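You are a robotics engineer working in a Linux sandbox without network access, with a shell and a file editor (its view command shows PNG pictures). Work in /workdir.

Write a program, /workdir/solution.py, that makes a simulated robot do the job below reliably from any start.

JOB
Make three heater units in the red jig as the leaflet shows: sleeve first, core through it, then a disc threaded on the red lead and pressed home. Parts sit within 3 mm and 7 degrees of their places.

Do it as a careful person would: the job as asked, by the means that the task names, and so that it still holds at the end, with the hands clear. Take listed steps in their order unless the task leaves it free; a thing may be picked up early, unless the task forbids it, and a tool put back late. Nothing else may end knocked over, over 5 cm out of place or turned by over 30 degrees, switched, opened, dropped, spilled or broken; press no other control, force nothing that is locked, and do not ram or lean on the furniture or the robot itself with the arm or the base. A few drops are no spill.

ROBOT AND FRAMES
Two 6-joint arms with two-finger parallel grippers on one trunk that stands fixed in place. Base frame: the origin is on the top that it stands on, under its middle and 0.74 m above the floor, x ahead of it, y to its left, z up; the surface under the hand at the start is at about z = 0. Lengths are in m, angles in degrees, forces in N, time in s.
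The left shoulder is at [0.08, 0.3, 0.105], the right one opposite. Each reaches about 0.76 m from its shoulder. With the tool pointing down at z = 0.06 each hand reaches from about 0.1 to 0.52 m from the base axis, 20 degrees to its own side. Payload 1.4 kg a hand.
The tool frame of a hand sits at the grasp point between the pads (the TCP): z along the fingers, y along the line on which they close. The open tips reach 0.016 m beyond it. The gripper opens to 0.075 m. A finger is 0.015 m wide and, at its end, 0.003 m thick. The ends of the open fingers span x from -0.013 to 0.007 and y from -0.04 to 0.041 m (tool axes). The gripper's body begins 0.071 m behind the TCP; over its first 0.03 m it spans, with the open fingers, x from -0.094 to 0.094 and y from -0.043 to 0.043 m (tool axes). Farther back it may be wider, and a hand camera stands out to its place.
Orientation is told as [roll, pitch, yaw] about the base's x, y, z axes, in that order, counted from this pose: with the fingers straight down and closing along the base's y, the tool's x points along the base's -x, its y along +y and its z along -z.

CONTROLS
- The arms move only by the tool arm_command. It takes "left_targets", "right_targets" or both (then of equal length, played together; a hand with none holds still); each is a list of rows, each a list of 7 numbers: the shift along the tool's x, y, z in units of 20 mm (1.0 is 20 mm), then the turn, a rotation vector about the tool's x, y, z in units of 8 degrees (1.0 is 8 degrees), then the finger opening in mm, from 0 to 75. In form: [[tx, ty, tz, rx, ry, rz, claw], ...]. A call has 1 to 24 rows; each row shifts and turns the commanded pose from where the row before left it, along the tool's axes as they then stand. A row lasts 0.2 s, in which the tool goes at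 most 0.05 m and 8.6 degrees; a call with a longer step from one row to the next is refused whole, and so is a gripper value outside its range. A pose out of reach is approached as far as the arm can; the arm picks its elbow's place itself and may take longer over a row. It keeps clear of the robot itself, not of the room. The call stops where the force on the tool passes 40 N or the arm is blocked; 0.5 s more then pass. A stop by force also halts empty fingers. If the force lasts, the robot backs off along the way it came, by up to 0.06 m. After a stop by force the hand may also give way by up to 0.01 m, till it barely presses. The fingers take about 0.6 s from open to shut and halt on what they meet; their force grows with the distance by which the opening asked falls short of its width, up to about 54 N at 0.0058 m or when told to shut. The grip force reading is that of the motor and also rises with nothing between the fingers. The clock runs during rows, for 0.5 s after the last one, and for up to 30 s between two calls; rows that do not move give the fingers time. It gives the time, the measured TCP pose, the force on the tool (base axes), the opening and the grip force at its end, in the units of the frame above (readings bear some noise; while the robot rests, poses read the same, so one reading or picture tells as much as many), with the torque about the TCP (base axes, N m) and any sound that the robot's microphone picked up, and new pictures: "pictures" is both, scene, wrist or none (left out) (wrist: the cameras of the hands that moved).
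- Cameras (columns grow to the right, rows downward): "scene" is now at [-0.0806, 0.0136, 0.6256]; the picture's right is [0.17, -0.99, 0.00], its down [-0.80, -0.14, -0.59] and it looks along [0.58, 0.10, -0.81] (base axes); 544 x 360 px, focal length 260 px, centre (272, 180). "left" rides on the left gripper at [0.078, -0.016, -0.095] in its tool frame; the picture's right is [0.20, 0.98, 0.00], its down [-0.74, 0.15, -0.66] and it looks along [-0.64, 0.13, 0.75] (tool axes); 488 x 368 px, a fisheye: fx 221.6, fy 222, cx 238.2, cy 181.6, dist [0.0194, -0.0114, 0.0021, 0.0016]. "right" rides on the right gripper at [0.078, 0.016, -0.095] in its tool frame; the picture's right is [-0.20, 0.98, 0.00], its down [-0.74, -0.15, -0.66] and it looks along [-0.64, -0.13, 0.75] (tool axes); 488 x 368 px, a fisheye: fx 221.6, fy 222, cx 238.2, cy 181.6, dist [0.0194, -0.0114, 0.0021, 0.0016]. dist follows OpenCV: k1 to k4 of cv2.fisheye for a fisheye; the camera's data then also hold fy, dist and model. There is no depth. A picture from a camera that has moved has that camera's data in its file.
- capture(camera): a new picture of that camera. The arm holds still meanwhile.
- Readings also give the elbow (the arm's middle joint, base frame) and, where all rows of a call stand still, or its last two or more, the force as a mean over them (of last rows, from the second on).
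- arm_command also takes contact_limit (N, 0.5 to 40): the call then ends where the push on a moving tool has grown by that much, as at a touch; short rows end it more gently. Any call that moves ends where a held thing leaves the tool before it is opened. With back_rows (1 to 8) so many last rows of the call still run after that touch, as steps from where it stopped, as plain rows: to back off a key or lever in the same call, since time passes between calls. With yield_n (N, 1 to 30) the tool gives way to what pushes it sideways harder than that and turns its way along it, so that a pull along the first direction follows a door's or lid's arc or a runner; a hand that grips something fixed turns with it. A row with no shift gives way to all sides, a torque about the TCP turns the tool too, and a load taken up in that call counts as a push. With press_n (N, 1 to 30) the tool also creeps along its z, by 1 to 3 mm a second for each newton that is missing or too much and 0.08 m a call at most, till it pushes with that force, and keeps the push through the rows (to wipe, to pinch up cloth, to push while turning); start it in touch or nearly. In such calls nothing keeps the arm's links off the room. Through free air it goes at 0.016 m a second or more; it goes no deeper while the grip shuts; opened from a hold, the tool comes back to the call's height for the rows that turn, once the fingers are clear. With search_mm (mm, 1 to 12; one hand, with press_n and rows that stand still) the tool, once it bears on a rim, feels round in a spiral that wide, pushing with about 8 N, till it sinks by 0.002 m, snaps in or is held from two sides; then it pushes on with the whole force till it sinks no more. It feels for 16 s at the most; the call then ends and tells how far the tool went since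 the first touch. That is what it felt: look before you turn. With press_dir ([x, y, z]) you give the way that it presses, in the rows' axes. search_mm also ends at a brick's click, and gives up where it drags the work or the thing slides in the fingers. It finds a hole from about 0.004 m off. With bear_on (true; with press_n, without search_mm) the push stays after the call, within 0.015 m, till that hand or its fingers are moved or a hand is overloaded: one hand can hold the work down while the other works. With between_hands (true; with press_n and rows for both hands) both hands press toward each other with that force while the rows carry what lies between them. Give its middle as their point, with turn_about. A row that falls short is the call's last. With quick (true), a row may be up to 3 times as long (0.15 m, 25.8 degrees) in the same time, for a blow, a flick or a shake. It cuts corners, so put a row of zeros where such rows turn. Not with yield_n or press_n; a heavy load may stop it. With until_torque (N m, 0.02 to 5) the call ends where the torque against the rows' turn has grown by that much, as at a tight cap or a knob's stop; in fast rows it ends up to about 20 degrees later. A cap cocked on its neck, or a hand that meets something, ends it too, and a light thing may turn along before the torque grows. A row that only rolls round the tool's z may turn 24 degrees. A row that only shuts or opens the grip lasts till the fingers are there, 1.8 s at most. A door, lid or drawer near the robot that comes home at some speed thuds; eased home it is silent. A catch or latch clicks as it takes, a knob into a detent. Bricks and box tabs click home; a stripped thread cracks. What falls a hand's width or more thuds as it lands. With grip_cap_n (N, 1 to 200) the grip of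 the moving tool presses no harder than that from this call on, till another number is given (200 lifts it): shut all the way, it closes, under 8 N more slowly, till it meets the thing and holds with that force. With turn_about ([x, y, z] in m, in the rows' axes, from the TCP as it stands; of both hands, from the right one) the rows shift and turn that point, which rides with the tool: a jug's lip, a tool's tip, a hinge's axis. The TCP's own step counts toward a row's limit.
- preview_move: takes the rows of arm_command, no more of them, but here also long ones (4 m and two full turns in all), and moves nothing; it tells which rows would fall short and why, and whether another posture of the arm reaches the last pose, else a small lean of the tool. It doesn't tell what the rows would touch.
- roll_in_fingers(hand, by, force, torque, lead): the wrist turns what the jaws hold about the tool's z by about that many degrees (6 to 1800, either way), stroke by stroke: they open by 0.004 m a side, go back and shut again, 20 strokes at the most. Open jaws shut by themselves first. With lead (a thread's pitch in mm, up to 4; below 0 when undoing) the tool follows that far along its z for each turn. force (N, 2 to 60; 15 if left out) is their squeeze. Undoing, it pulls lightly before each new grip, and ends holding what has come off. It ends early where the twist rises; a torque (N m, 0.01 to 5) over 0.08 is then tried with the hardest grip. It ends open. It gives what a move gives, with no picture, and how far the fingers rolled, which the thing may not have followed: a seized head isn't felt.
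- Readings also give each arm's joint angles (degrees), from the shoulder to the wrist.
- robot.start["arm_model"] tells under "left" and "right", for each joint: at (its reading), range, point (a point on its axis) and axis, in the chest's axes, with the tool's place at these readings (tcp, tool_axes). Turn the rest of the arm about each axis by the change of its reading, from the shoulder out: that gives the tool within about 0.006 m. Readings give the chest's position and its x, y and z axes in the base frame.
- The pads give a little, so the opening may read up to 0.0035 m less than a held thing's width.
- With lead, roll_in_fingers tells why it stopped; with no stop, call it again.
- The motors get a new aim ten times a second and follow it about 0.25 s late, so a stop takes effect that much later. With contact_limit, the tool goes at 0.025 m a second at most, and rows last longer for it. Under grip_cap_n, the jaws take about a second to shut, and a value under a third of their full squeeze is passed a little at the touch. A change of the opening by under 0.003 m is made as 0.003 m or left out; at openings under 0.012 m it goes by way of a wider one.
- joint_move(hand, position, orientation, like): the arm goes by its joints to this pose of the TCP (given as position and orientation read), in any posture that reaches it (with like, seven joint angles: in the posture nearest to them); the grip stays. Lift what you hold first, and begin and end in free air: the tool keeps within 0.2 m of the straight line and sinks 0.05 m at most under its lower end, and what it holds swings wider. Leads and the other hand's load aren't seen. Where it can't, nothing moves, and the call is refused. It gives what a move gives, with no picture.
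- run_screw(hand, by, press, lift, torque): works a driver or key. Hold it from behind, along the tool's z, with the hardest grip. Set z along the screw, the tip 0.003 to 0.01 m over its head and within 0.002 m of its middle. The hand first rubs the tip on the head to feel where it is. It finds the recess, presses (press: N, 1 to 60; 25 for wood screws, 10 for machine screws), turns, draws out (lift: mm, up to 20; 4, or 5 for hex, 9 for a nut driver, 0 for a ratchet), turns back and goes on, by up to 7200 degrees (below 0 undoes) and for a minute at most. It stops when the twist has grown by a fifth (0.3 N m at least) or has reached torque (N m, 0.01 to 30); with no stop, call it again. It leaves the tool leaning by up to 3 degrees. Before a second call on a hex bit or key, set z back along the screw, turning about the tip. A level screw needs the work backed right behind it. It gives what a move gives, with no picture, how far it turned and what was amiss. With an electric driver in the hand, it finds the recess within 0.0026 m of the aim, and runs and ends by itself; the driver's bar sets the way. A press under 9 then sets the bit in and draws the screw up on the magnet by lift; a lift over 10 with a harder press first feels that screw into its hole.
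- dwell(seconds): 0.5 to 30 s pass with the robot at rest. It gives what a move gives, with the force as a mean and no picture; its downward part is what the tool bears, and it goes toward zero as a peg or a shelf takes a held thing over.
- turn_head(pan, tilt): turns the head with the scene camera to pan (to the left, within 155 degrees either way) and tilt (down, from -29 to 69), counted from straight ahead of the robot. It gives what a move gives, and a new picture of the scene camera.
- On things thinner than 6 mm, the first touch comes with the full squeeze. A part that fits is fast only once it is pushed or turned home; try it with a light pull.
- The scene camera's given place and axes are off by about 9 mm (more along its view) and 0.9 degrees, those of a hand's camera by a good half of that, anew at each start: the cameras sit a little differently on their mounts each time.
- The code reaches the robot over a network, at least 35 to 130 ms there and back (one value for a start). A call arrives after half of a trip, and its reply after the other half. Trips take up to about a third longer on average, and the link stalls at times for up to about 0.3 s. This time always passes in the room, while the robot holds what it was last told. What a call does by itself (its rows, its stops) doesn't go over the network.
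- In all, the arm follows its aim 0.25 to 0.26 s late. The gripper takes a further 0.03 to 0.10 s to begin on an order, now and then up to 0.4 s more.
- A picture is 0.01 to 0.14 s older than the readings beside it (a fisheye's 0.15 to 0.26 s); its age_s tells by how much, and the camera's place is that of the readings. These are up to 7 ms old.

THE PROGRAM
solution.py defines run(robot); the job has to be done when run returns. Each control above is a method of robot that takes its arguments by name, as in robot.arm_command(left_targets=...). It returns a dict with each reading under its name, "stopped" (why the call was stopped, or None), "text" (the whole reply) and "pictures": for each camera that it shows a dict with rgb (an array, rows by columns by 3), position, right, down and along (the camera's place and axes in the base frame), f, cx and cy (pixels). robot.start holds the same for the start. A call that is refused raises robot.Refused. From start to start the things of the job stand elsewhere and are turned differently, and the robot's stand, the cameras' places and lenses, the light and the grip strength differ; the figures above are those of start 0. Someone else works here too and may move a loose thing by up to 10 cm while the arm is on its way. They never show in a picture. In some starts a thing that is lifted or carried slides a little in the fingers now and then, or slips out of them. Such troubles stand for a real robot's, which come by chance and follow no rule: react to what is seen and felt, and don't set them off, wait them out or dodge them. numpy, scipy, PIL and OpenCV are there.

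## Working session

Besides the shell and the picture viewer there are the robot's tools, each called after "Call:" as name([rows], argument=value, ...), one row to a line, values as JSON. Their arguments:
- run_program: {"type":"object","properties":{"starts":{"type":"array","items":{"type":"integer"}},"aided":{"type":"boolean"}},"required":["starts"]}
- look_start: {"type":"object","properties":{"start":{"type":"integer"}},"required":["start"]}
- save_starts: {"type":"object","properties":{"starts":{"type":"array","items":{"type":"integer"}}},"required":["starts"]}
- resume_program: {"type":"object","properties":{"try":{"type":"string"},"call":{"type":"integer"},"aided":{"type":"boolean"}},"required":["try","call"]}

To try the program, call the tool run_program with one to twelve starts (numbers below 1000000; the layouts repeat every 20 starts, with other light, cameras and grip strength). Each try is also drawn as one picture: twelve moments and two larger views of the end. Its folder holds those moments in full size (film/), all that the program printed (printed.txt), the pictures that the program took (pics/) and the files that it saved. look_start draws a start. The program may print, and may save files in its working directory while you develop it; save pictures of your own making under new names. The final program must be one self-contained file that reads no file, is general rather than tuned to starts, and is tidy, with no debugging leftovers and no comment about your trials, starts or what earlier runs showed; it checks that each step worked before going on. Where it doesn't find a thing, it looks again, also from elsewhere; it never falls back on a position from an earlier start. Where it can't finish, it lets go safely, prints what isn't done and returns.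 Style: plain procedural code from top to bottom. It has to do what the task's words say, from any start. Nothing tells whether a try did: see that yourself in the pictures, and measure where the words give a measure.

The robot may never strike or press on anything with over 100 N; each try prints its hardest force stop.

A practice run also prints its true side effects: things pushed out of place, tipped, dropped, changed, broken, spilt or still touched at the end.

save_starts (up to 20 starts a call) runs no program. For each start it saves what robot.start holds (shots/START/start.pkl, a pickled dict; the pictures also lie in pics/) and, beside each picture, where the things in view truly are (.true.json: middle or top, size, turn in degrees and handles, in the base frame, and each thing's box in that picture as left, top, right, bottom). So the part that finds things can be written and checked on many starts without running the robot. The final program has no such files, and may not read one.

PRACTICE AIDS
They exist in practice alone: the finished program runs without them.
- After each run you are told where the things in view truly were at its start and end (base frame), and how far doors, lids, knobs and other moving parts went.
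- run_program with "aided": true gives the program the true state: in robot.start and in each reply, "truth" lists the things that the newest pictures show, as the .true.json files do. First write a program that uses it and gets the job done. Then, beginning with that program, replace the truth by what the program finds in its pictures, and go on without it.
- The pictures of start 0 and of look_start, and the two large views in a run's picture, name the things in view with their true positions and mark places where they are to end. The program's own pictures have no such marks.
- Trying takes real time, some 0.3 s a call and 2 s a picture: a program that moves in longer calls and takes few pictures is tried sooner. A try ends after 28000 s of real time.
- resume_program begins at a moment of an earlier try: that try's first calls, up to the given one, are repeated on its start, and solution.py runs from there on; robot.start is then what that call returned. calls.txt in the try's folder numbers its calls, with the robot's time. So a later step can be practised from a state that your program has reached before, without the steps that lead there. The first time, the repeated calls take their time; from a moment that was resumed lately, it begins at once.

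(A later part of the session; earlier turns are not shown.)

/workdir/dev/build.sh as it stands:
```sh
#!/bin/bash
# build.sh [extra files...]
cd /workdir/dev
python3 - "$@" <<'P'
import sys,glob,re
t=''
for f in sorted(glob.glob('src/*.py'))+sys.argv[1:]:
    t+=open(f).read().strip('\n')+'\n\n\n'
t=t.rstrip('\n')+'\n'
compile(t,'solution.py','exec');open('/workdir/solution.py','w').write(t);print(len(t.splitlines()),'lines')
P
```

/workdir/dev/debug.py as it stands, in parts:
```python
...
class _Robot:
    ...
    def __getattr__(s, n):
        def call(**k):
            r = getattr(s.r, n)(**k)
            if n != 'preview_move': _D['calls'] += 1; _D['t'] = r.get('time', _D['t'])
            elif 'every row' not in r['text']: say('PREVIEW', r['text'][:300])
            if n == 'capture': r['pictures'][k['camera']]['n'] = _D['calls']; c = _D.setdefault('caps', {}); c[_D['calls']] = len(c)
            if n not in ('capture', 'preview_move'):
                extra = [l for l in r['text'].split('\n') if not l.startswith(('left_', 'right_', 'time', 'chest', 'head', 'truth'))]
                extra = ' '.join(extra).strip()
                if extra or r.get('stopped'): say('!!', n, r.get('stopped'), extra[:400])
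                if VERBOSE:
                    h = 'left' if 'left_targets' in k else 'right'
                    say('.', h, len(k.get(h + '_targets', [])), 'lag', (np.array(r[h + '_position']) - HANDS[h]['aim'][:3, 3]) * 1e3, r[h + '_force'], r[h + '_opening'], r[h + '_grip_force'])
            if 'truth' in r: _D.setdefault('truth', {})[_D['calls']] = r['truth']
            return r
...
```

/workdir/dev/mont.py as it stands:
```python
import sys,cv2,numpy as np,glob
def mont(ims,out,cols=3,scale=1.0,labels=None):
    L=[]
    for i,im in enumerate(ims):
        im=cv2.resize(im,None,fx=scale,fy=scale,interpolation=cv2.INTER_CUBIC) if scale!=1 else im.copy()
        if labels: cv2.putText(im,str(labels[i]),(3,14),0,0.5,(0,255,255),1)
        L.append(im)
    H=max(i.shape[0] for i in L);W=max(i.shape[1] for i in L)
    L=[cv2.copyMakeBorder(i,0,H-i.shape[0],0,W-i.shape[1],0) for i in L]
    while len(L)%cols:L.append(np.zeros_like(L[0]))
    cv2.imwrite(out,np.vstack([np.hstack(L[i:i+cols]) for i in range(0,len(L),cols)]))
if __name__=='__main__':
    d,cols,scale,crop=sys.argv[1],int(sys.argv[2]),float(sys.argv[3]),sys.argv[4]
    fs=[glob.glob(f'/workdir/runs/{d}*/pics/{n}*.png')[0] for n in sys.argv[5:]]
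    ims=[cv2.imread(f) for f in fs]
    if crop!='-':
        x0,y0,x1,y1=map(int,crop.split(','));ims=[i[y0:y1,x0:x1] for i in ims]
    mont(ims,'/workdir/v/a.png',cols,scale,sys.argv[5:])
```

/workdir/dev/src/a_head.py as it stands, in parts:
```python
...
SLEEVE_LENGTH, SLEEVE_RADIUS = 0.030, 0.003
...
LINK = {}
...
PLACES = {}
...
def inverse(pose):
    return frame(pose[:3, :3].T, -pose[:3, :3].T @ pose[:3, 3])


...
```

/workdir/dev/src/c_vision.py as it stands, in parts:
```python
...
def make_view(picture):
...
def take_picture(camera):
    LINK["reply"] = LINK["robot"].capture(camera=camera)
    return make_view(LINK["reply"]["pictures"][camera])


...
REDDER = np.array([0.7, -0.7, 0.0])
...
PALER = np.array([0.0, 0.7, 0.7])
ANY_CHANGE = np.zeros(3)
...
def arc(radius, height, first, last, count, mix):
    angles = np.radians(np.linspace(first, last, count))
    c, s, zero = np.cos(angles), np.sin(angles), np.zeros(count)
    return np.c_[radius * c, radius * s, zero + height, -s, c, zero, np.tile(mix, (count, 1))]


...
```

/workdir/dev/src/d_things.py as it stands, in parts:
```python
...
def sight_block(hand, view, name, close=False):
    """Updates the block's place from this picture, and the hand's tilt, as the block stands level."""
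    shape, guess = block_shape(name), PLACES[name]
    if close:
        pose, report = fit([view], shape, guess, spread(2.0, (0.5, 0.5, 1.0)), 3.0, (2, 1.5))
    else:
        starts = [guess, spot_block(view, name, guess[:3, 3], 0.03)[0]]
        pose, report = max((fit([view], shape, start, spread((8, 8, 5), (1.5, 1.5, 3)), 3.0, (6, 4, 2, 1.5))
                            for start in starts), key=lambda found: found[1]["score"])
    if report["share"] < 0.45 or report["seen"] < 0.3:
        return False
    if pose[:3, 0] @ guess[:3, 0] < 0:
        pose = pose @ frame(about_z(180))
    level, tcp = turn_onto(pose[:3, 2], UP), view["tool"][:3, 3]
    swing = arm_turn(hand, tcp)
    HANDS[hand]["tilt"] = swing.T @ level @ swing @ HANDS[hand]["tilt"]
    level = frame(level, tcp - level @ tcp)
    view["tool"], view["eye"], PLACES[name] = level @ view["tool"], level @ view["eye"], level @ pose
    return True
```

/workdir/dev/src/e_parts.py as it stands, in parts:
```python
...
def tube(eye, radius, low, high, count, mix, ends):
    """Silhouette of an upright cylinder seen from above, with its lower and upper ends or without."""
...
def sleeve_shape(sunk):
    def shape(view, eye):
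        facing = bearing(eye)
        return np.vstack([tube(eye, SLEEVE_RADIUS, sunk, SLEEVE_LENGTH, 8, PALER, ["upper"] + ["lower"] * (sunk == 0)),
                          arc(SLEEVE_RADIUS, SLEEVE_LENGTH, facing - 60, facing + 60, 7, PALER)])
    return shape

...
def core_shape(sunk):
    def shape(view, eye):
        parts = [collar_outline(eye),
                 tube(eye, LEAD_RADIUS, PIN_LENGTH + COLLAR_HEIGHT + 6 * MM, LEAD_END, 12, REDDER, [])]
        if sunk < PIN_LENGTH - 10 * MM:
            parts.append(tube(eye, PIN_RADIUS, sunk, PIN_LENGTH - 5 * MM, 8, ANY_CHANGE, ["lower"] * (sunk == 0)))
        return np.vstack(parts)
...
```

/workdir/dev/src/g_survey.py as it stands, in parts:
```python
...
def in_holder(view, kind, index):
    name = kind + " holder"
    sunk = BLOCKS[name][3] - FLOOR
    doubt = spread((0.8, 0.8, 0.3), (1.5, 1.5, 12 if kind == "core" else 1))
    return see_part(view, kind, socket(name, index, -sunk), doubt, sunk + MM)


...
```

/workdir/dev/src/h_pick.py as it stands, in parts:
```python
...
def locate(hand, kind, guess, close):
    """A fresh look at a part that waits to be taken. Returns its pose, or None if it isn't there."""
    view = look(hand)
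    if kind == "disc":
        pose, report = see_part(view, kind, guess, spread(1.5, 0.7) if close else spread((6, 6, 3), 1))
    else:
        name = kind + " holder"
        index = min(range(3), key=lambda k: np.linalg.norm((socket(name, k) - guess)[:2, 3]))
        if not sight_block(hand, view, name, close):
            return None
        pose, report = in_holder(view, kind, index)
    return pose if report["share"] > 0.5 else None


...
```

```bash
cd /workdir/dev; python3 - <<'E'
s=open('src/c_vision.py').read()
s=s.replace('''    LINK["reply"] = LINK["robot"].capture(camera=camera)
    return make_view(LINK["reply"]["pictures"][camera])''','''    return make_view(LINK["robot"].capture(camera=camera)["pictures"][camera])''')
open('src/c_vision.py','w').write(s)
s=open('debug.py').read()
s=s.replace("('left_', 'right_', 'time'","('left_', 'right_', 'left joints allow', 'right joints allow', 'time'")
open('debug.py','w').write(s)
E
./build.sh x1.py debug.py
```

```text
1014 lines
```

Call:
run_program(starts=[0])

```text
start 0: the program ran to its end; ended at 77 s after 37 calls; force stops 0; side effects: none; picture: runs/007_start0/film.png
truly, at the start (base frame, m): large sleeve middle [0.334, -0.19, 0.019], turned -123.0 degrees; large core middle [0.476, -0.094, 0.047], turned -120.0 degrees; large sleeve middle [0.306, -0.234, 0.019], turned -123.0 degrees; large core middle [0.454, -0.141, 0.047], turned -111.0 degrees; large sleeve middle [0.278, -0.278, 0.019], turned -123.0 degrees; large core middle [0.435, -0.189, 0.047], turned -102.0 degrees; large disc middle [0.296, 0.24, 0.008], turned -66.0 degrees; large disc middle [0.356, 0.204, 0.008], turned -66.0 degrees; large disc middle [0.385, 0.27, 0.008], turned -66.0 degrees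; shallow disc tray middle [0.348, 0.234, 0.008], turned -64.0 degrees; sleeve holder middle [0.306, -0.234, 0.008], turned -123.0 degrees; core holder middle [0.455, -0.142, 0.013], turned -113.0 degrees; small carton middle [0.697, 0.4, 0.05], turned -86.0 degrees; leaflet middle [0.64, -0.07, 0.133], turned -95.0 degrees; small carton middle [0.707, -0.42, 0.04], turned -93.0 degrees
truly, at the end (base frame, m): large sleeve middle [0.334, -0.19, 0.019], turned -123.0 degrees; large core middle [0.476, -0.094, 0.047], turned -120.0 degrees; large sleeve middle [0.306, -0.234, 0.019], turned -123.0 degrees; large core middle [0.454, -0.141, 0.047], turned -111.0 degrees; large sleeve middle [0.278, -0.278, 0.019], turned -123.0 degrees; large core middle [0.435, -0.189, 0.047], turned -102.0 degrees; large disc middle [0.296, 0.24, 0.008], turned -66.0 degrees; large disc middle [0.356, 0.204, 0.008], turned -66.0 degrees; sleeve holder middle [0.306, -0.234, 0.008], turned -123.0 degrees; core holder middle [0.455, -0.142, 0.013], turned -113.0 degrees; shallow disc tray middle [0.348, 0.234, 0.008], turned -64.0 degrees; leaflet middle [0.64, -0.07, 0.133], turned -95.0 degrees; small carton middle [0.697, 0.4, 0.05], turned -86.0 degrees
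Traceback (most recent call last):
  File "solution.py", line 1008, in run
    try: _run(_Robot(robot))
         ~~~~^^^^^^^^^^^^^^^
  File "solution.py", line 941, in run
    place(kind, hole, grip, held)
    ~~~~~^^^^^^^^^^^^^^^^^^^^^^^^
  File "solution.py", line 983, in g
    try: r = f(*a, **k)
             ~^^^^^^^^^
  File "solution.py", line 899, in place
    travel(hand, within_reach(hand, pose_at(0.03)))
                                    ~~~~~~~^^^^^^
  File "solution.py", line 897, in pose_at
    turn = turn_onto(axes @ held[:3, 2], UP) @ axes
                            ~~~~^^^^^^^
TypeError: 'NoneType' object is not subscriptable

calls 36 time 76.6 cpu 13
```

```bash
cd /workdir/dev; grep -v "^ *[0-9]* *[0-9.]* *\. " ../runs/007*/log.txt | sed -n 8,75p | cut -c1-220
```

```text
  6  14.5   < travel True
 10  17.5   fit pic8 fingers_outline step [-7.23 -3.05 -0.4 ] [0.5  0.06 0.26] sh 0.96 seen 1.00 sw -0.03 sc 133
 10  17.5 < find_mount True
 10  17.5 > overview
 11  17.5 > survey left jig
 11  17.5   > travel left <318.5 -3.2 140.0|y130.5 z11.6,-13.6>
 13  28.9   < travel True
 14  28.9   fit pic14 block_shape step [ 1.73  1.39 -2.02] [-0.57  1.24  0.8 ] sh 0.83 seen 1.00 sw 0.36 sc 117
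 14  28.9   fit pic14 block_shape step [-0.29 -0.61 -2.01] [-0.47  1.21  0.78] sh 0.83 seen 1.00 sw 0.33 sc 117
 14  28.9 < survey pic14
 14  28.9 > survey right jig
 14  28.9   > travel left <290.0 450.0 190.0|y-170.0 z56.6,8.5>
 16  36.0   < travel True
 16  36.0   > travel right <307.8 -35.9 140.0|y-133.2 z12.2,13.0>
 18  42.1   < travel True
 19  42.1   fit pic19 block_shape step [10.53 -2.47  2.71] [0.87 2.71 2.02] sh 0.73 seen 1.00 sw 0.67 sc 99
 19  42.1   fit pic19 block_shape step [11.15 -1.91  5.08] [0.4  2.94 2.16] sh 0.81 seen 1.00 sw 0.45 sc 112
 19  42.1 < survey pic19
 19  42.1 > take_stock core
 19  42.1   > survey right core holder
 19  42.1     > travel right <433.9 -160.5 140.0|y-159.5 z16.8,6.2>
 20  47.1     < travel True
 21  47.1     fit pic21 block_shape step [ 0.2  -0.77  2.12] [0.3  0.71 0.86] sh 0.68 seen 1.00 sw -0.18 sc 91
 21  47.1     fit pic21 block_shape step [1.32 1.82 2.1 ] [ 0.32  0.73 -2.12] sh 0.68 seen 1.00 sw -0.18 sc 90
 21  47.1   < survey pic21
 21  47.1   fit pic21 core_shape step [-0.09  0.3  -0.01] [ -1.2   -0.74 -10.99] sh 0.77 seen 1.00 sw 0.32 sc 65
 21  47.1   fit pic21 core_shape step [-0.16  0.12 -0.03] [ 0.77 -1.88  3.56] sh 0.71 seen 1.00 sw 0.34 sc 60
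 21  47.1   fit pic21 core_shape step [-0.49  0.18  0.  ] [-1.55 -1.55 12.78] sh 0.76 seen 1.00 sw 0.31 sc 58
 21  47.1 > take_stock sleeve
 21  47.1   > survey right sleeve holder
 21  47.1     > travel right <276.7 -252.4 140.0|y-167.6 z17.6,3.8>
 22  52.4     < travel True
 23  52.4     fit pic23 block_shape step [-4.99  1.63 -0.66] [ 0.75 -1.07 -0.09] sh 0.76 seen 1.00 sw -0.07 sc 92
 23  52.4     fit pic23 block_shape step [-2.66  1.2  -0.95] [ 0.78 -1.21 -0.15] sh 0.76 seen 1.00 sw -0.05 sc 92
 23  52.4   < survey pic23
 23  52.4   fit pic23 sleeve_shape step [0.11 0.16 0.  ] [-0.92  0.99 -0.  ] sh 0.92 seen 1.00 sw 0.35 sc 29
 23  52.4   fit pic23 sleeve_shape step [0.45 0.46 0.01] [-0.62  1.38 -0.  ] sh 0.87 seen 1.00 sw 0.63 sc 26
 23  52.4   fit pic23 sleeve_shape step [1.39 0.78 0.02] [ 0.04  0.97 -0.01] sh 0.81 seen 1.00 sw 0.61 sc 23
 23  52.4 > take_stock disc
 23  52.4   > survey left tray
 23  52.4     > travel right <290.0 -450.0 190.0|y170.0 z56.6,-8.5>
 24  57.5     < travel True
 24  57.5     > travel left <312.8 240.8 140.0|y166.8 z17.5,-4.0>
 25  61.5     < travel True
 26  61.5   < survey pic26
 26  61.5   fit pic26 disc_shape step [ 2.02  0.81 -1.02] [ 0.03 -0.73  0.04] sh 0.69 seen 1.00 sw -0.37 sc 46
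 26  61.5   fit pic26 disc_shape step [ 1.53 -0.06 -1.52] [-0.36 -0.24 -0.02] sh 0.78 seen 1.00 sw -0.43 sc 52
 26  61.5   fit pic26 disc_shape step [ 1.81  0.62 -1.66] [ 0.33 -0.59 -0.01] sh 0.87 seen 1.00 sw -0.48 sc 58
 26  61.5 > choose_grip sleeve 1
 26  61.5 < choose_grip {cost:0.6901 hand:right lean:20 pick:-13.15 set:19.16 source:<277.9 -272.4 3.7|y-123.2 z-0.6,-0.8> target:<322.9 -12.5 15.6|y-90.8 z-0.0,-0.0>}
 26  61.5 > pick sleeve {cost:0.6901 hand:right lean:20 pick:-13.15 set:19.16 source:<277.9 -272.4 3.7|y-123.2 z-0.6,-0.8> target:<322.9 -12.5 15.6|y-90.8 z-0.0,-0.0>}
 26  61.5   > travel left <290.0 450.0 190.0|y-170.0 z56.6,8.5>
 27  66.6   < travel True
 27  66.6   > travel right <275.5 -271.9 86.1|y166.8 z19.5,-4.5>
 28  70.5   < travel True
 29  70.5   fit pic29 block_shape step [3.29 1.15 2.2 ] [-0.32  1.13  0.72] sh 0.76 seen 1.00 sw -0.28 sc 100
 29  70.5   fit pic29 block_shape step [ 2.71 -1.62  1.84] [-0.32  1.14  0.58] sh 0.76 seen 1.00 sw -0.28 sc 101
 29  70.5   fit pic29 sleeve_shape step [-0.23  0.04  0.03] [-0.31 -0.54 -0.  ] sh 0.91 seen 1.00 sw 0.63 sc 28
 32  73.8   fit pic32 block_shape step [ 0.08  0.06 -0.27] [-0.07 -0.15  0.07] sh 0.72 seen 0.99 sw -0.53 sc 94
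 32  73.8   fit pic32 sleeve_shape step [ 0.22 -1.47 -0.26] [ 2.81 -0.67 -0.  ] sh 0.59 seen 1.00 sw 0.41 sc 14
 36  76.6   fit pic36 block_shape step [-0.91  0.48  0.31] [0.05 0.07 0.19] sh 0.68 seen 0.95 sw -0.51 sc 85
 36  76.6   fit pic36 sleeve_shape step [ 0.13 -1.   -0.25] [0.84 1.18 0.01] sh 0.43 seen 1.00 sw -0.86 sc 10
 36  76.6 > place sleeve 1 {cost:0.6901 hand:right lean:20 pick:-13.15 set:19.16 source:<277.9 -272.4 3.7|y-123.2 z-0.6,-0.8> target:<322.9 -12.5 15.6|y-90.8 z-0.0,-0.0>} None
 36  76.6 Traceback (most recent call last):
  File "solution.py", line 1008, in run
    try: _run(_Robot(robot))
         ~~~~^^^^^^^^^^^^^^^
  File "solution.py", line 941, in run
```

```bash
cd /workdir/dev; python3 show.py 007 3 1 0 14 19 21 29 32 36; cp ../v/a.png ../v/b.png; python3 show.py 007 3 5 40 29 32 36
```

```text
(no output)
```

View /workdir/v/b.png

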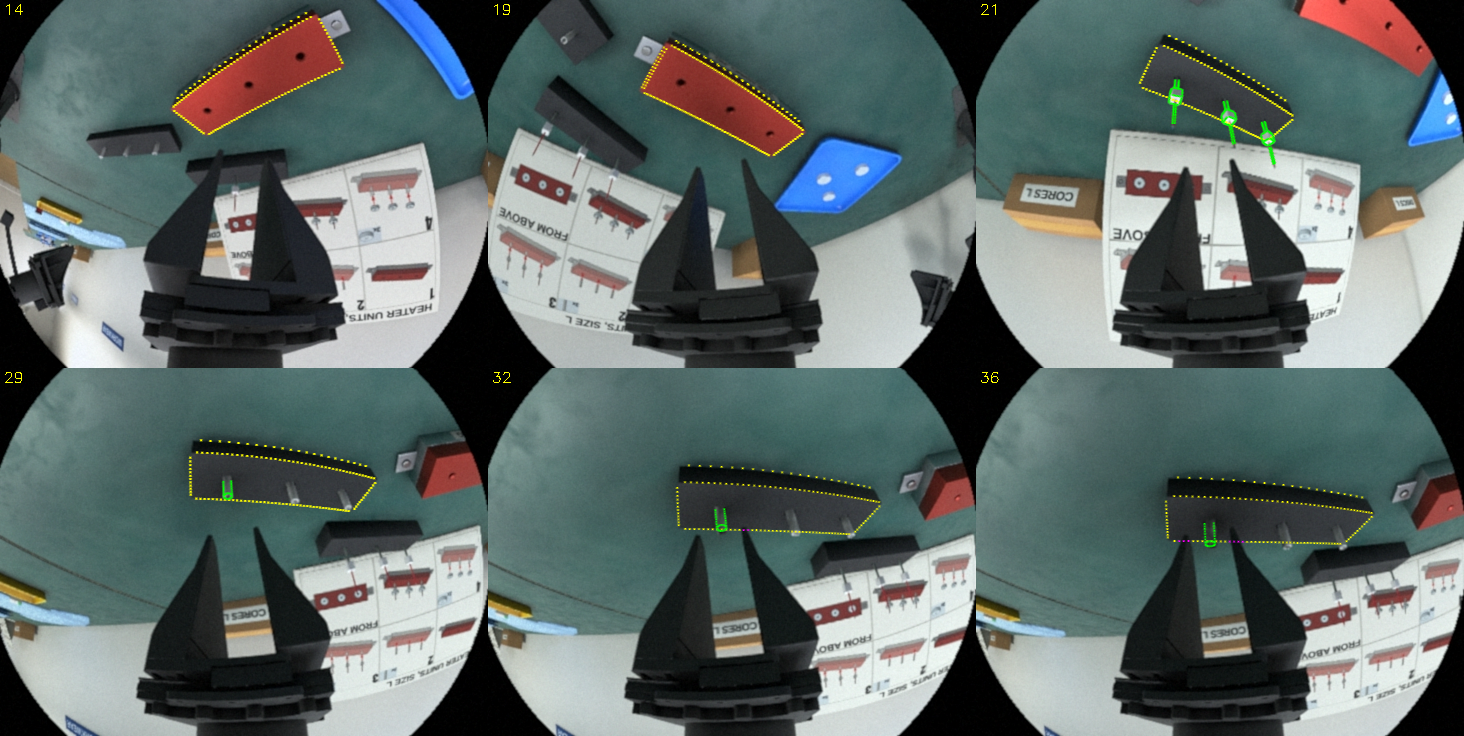

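View /workdir/v/a.png

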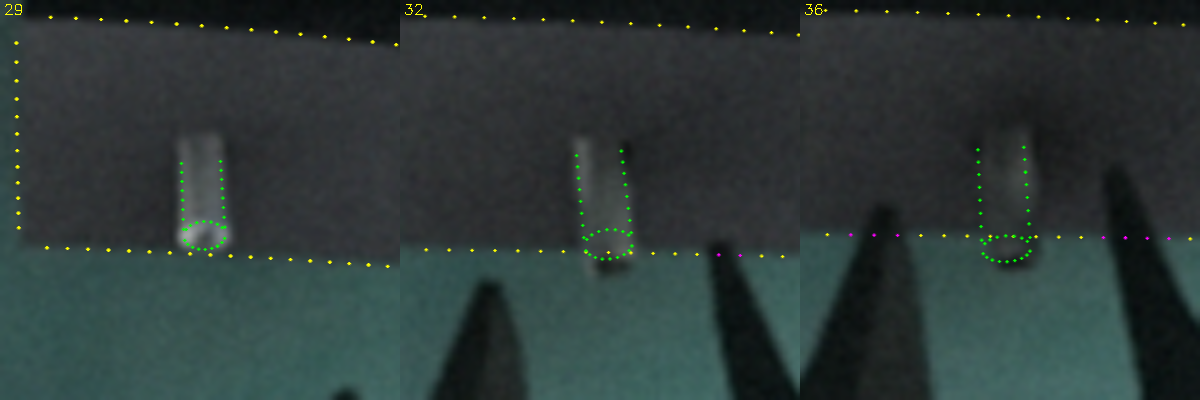

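```bash
cd /workdir/dev; python3 - <<'E'
s=open('src/h_pick.py').read()
s=s.replace('''        if not sight_block(hand, view, name, close):
            return None
        pose, report = in_holder(view, kind, index)
''','''        inside = inverse(PLACES[name]) @ guess
        if not sight_block(hand, view, name, close):
            return None
        if close:
            return PLACES[name] @ inside
        pose, report = in_holder(view, kind, index)
''')
open('src/h_pick.py','w').write(s)
s=open('src/e_parts.py').read()
s=s.replace('''        return np.vstack([tube(eye, SLEEVE_RADIUS, sunk, SLEEVE_LENGTH, 8, PALER, ["upper"] + ["lower"] * (sunk == 0)),
                          arc(SLEEVE_RADIUS, SLEEVE_LENGTH, facing - 60, facing + 60, 7, PALER)])
''','''        if view.get("over") == "jig":
            return tube(eye, SLEEVE_RADIUS, sunk, SLEEVE_LENGTH, 10, -REDDER, ["upper"] + ["lower"] * (sunk == 0))
        return np.vstack([tube(eye, SLEEVE_RADIUS, sunk, SLEEVE_LENGTH, 8, PALER, ["upper"]),
                          arc(SLEEVE_RADIUS, SLEEVE_LENGTH, facing - 60, facing + 60, 7, PALER)])
''').replace('''8, ANY_CHANGE, ["lower"] * (sunk == 0)))''','''8, -REDDER if view.get("over") == "jig" else ANY_CHANGE, ["lower"] * (sunk == 0)))''')
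open('src/e_parts.py','w').write(s)
s=open('src/d_things.py').read()
s=s.replace('''level @ pose
    return True''','''level @ pose
    view["over"] = name
    return True''')
open('src/d_things.py','w').write(s)
E
./build.sh x1.py debug.py
```

```text
1020 lines
```

Call:
run_program(starts=[0], aided=true)

```text
start 0: the program ran to its end; ended at 265 s after 322 calls; force stops 0; side effects: none; picture: runs/008_start0/film.png
truly, at the start (base frame, m): large sleeve middle [0.334, -0.19, 0.019], turned -123.0 degrees; large core middle [0.476, -0.094, 0.047], turned -120.0 degrees; large sleeve middle [0.306, -0.234, 0.019], turned -123.0 degrees; large core middle [0.454, -0.141, 0.047], turned -111.0 degrees; large sleeve middle [0.278, -0.278, 0.019], turned -123.0 degrees; large core middle [0.435, -0.189, 0.047], turned -102.0 degrees; large disc middle [0.296, 0.24, 0.008], turned -66.0 degrees; large disc middle [0.356, 0.204, 0.008], turned -66.0 degrees; large disc middle [0.385, 0.27, 0.008], turned -66.0 degrees; shallow disc tray middle [0.348, 0.234, 0.008], turned -64.0 degrees; sleeve holder middle [0.306, -0.234, 0.008], turned -123.0 degrees; core holder middle [0.455, -0.142, 0.013], turned -113.0 degrees; small carton middle [0.697, 0.4, 0.05], turned -86.0 degrees; leaflet middle [0.64, -0.07, 0.133], turned -95.0 degrees; small carton middle [0.707, -0.42, 0.04], turned -93.0 degrees
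truly, at the end (base frame, m): large sleeve middle [0.334, -0.19, 0.019], turned -123.0 degrees; large core middle [0.476, -0.094, 0.047], turned -120.0 degrees; large sleeve middle [0.306, -0.234, 0.019], turned -123.0 degrees; large core middle [0.328, -0.019, 0.046], turned 179.0 degrees; large sleeve middle [0.327, -0.02, 0.031], turned -90.0 degrees; large core middle [0.435, -0.189, 0.047], turned -102.0 degrees; large disc middle [0.296, 0.241, 0.008], turned -65.0 degrees; large disc middle [0.355, 0.202, 0.008], turned -70.0 degrees; core holder middle [0.455, -0.142, 0.013], turned -113.0 degrees; sleeve holder middle [0.306, -0.234, 0.008], turned -123.0 degrees; shallow disc tray middle [0.349, 0.234, 0.008], turned -63.0 degrees; leaflet middle [0.64, -0.07, 0.133], turned -95.0 degrees; small carton middle [0.697, 0.4, 0.05], turned -86.0 degrees
calls 244 time 265.3 cpu 32
```

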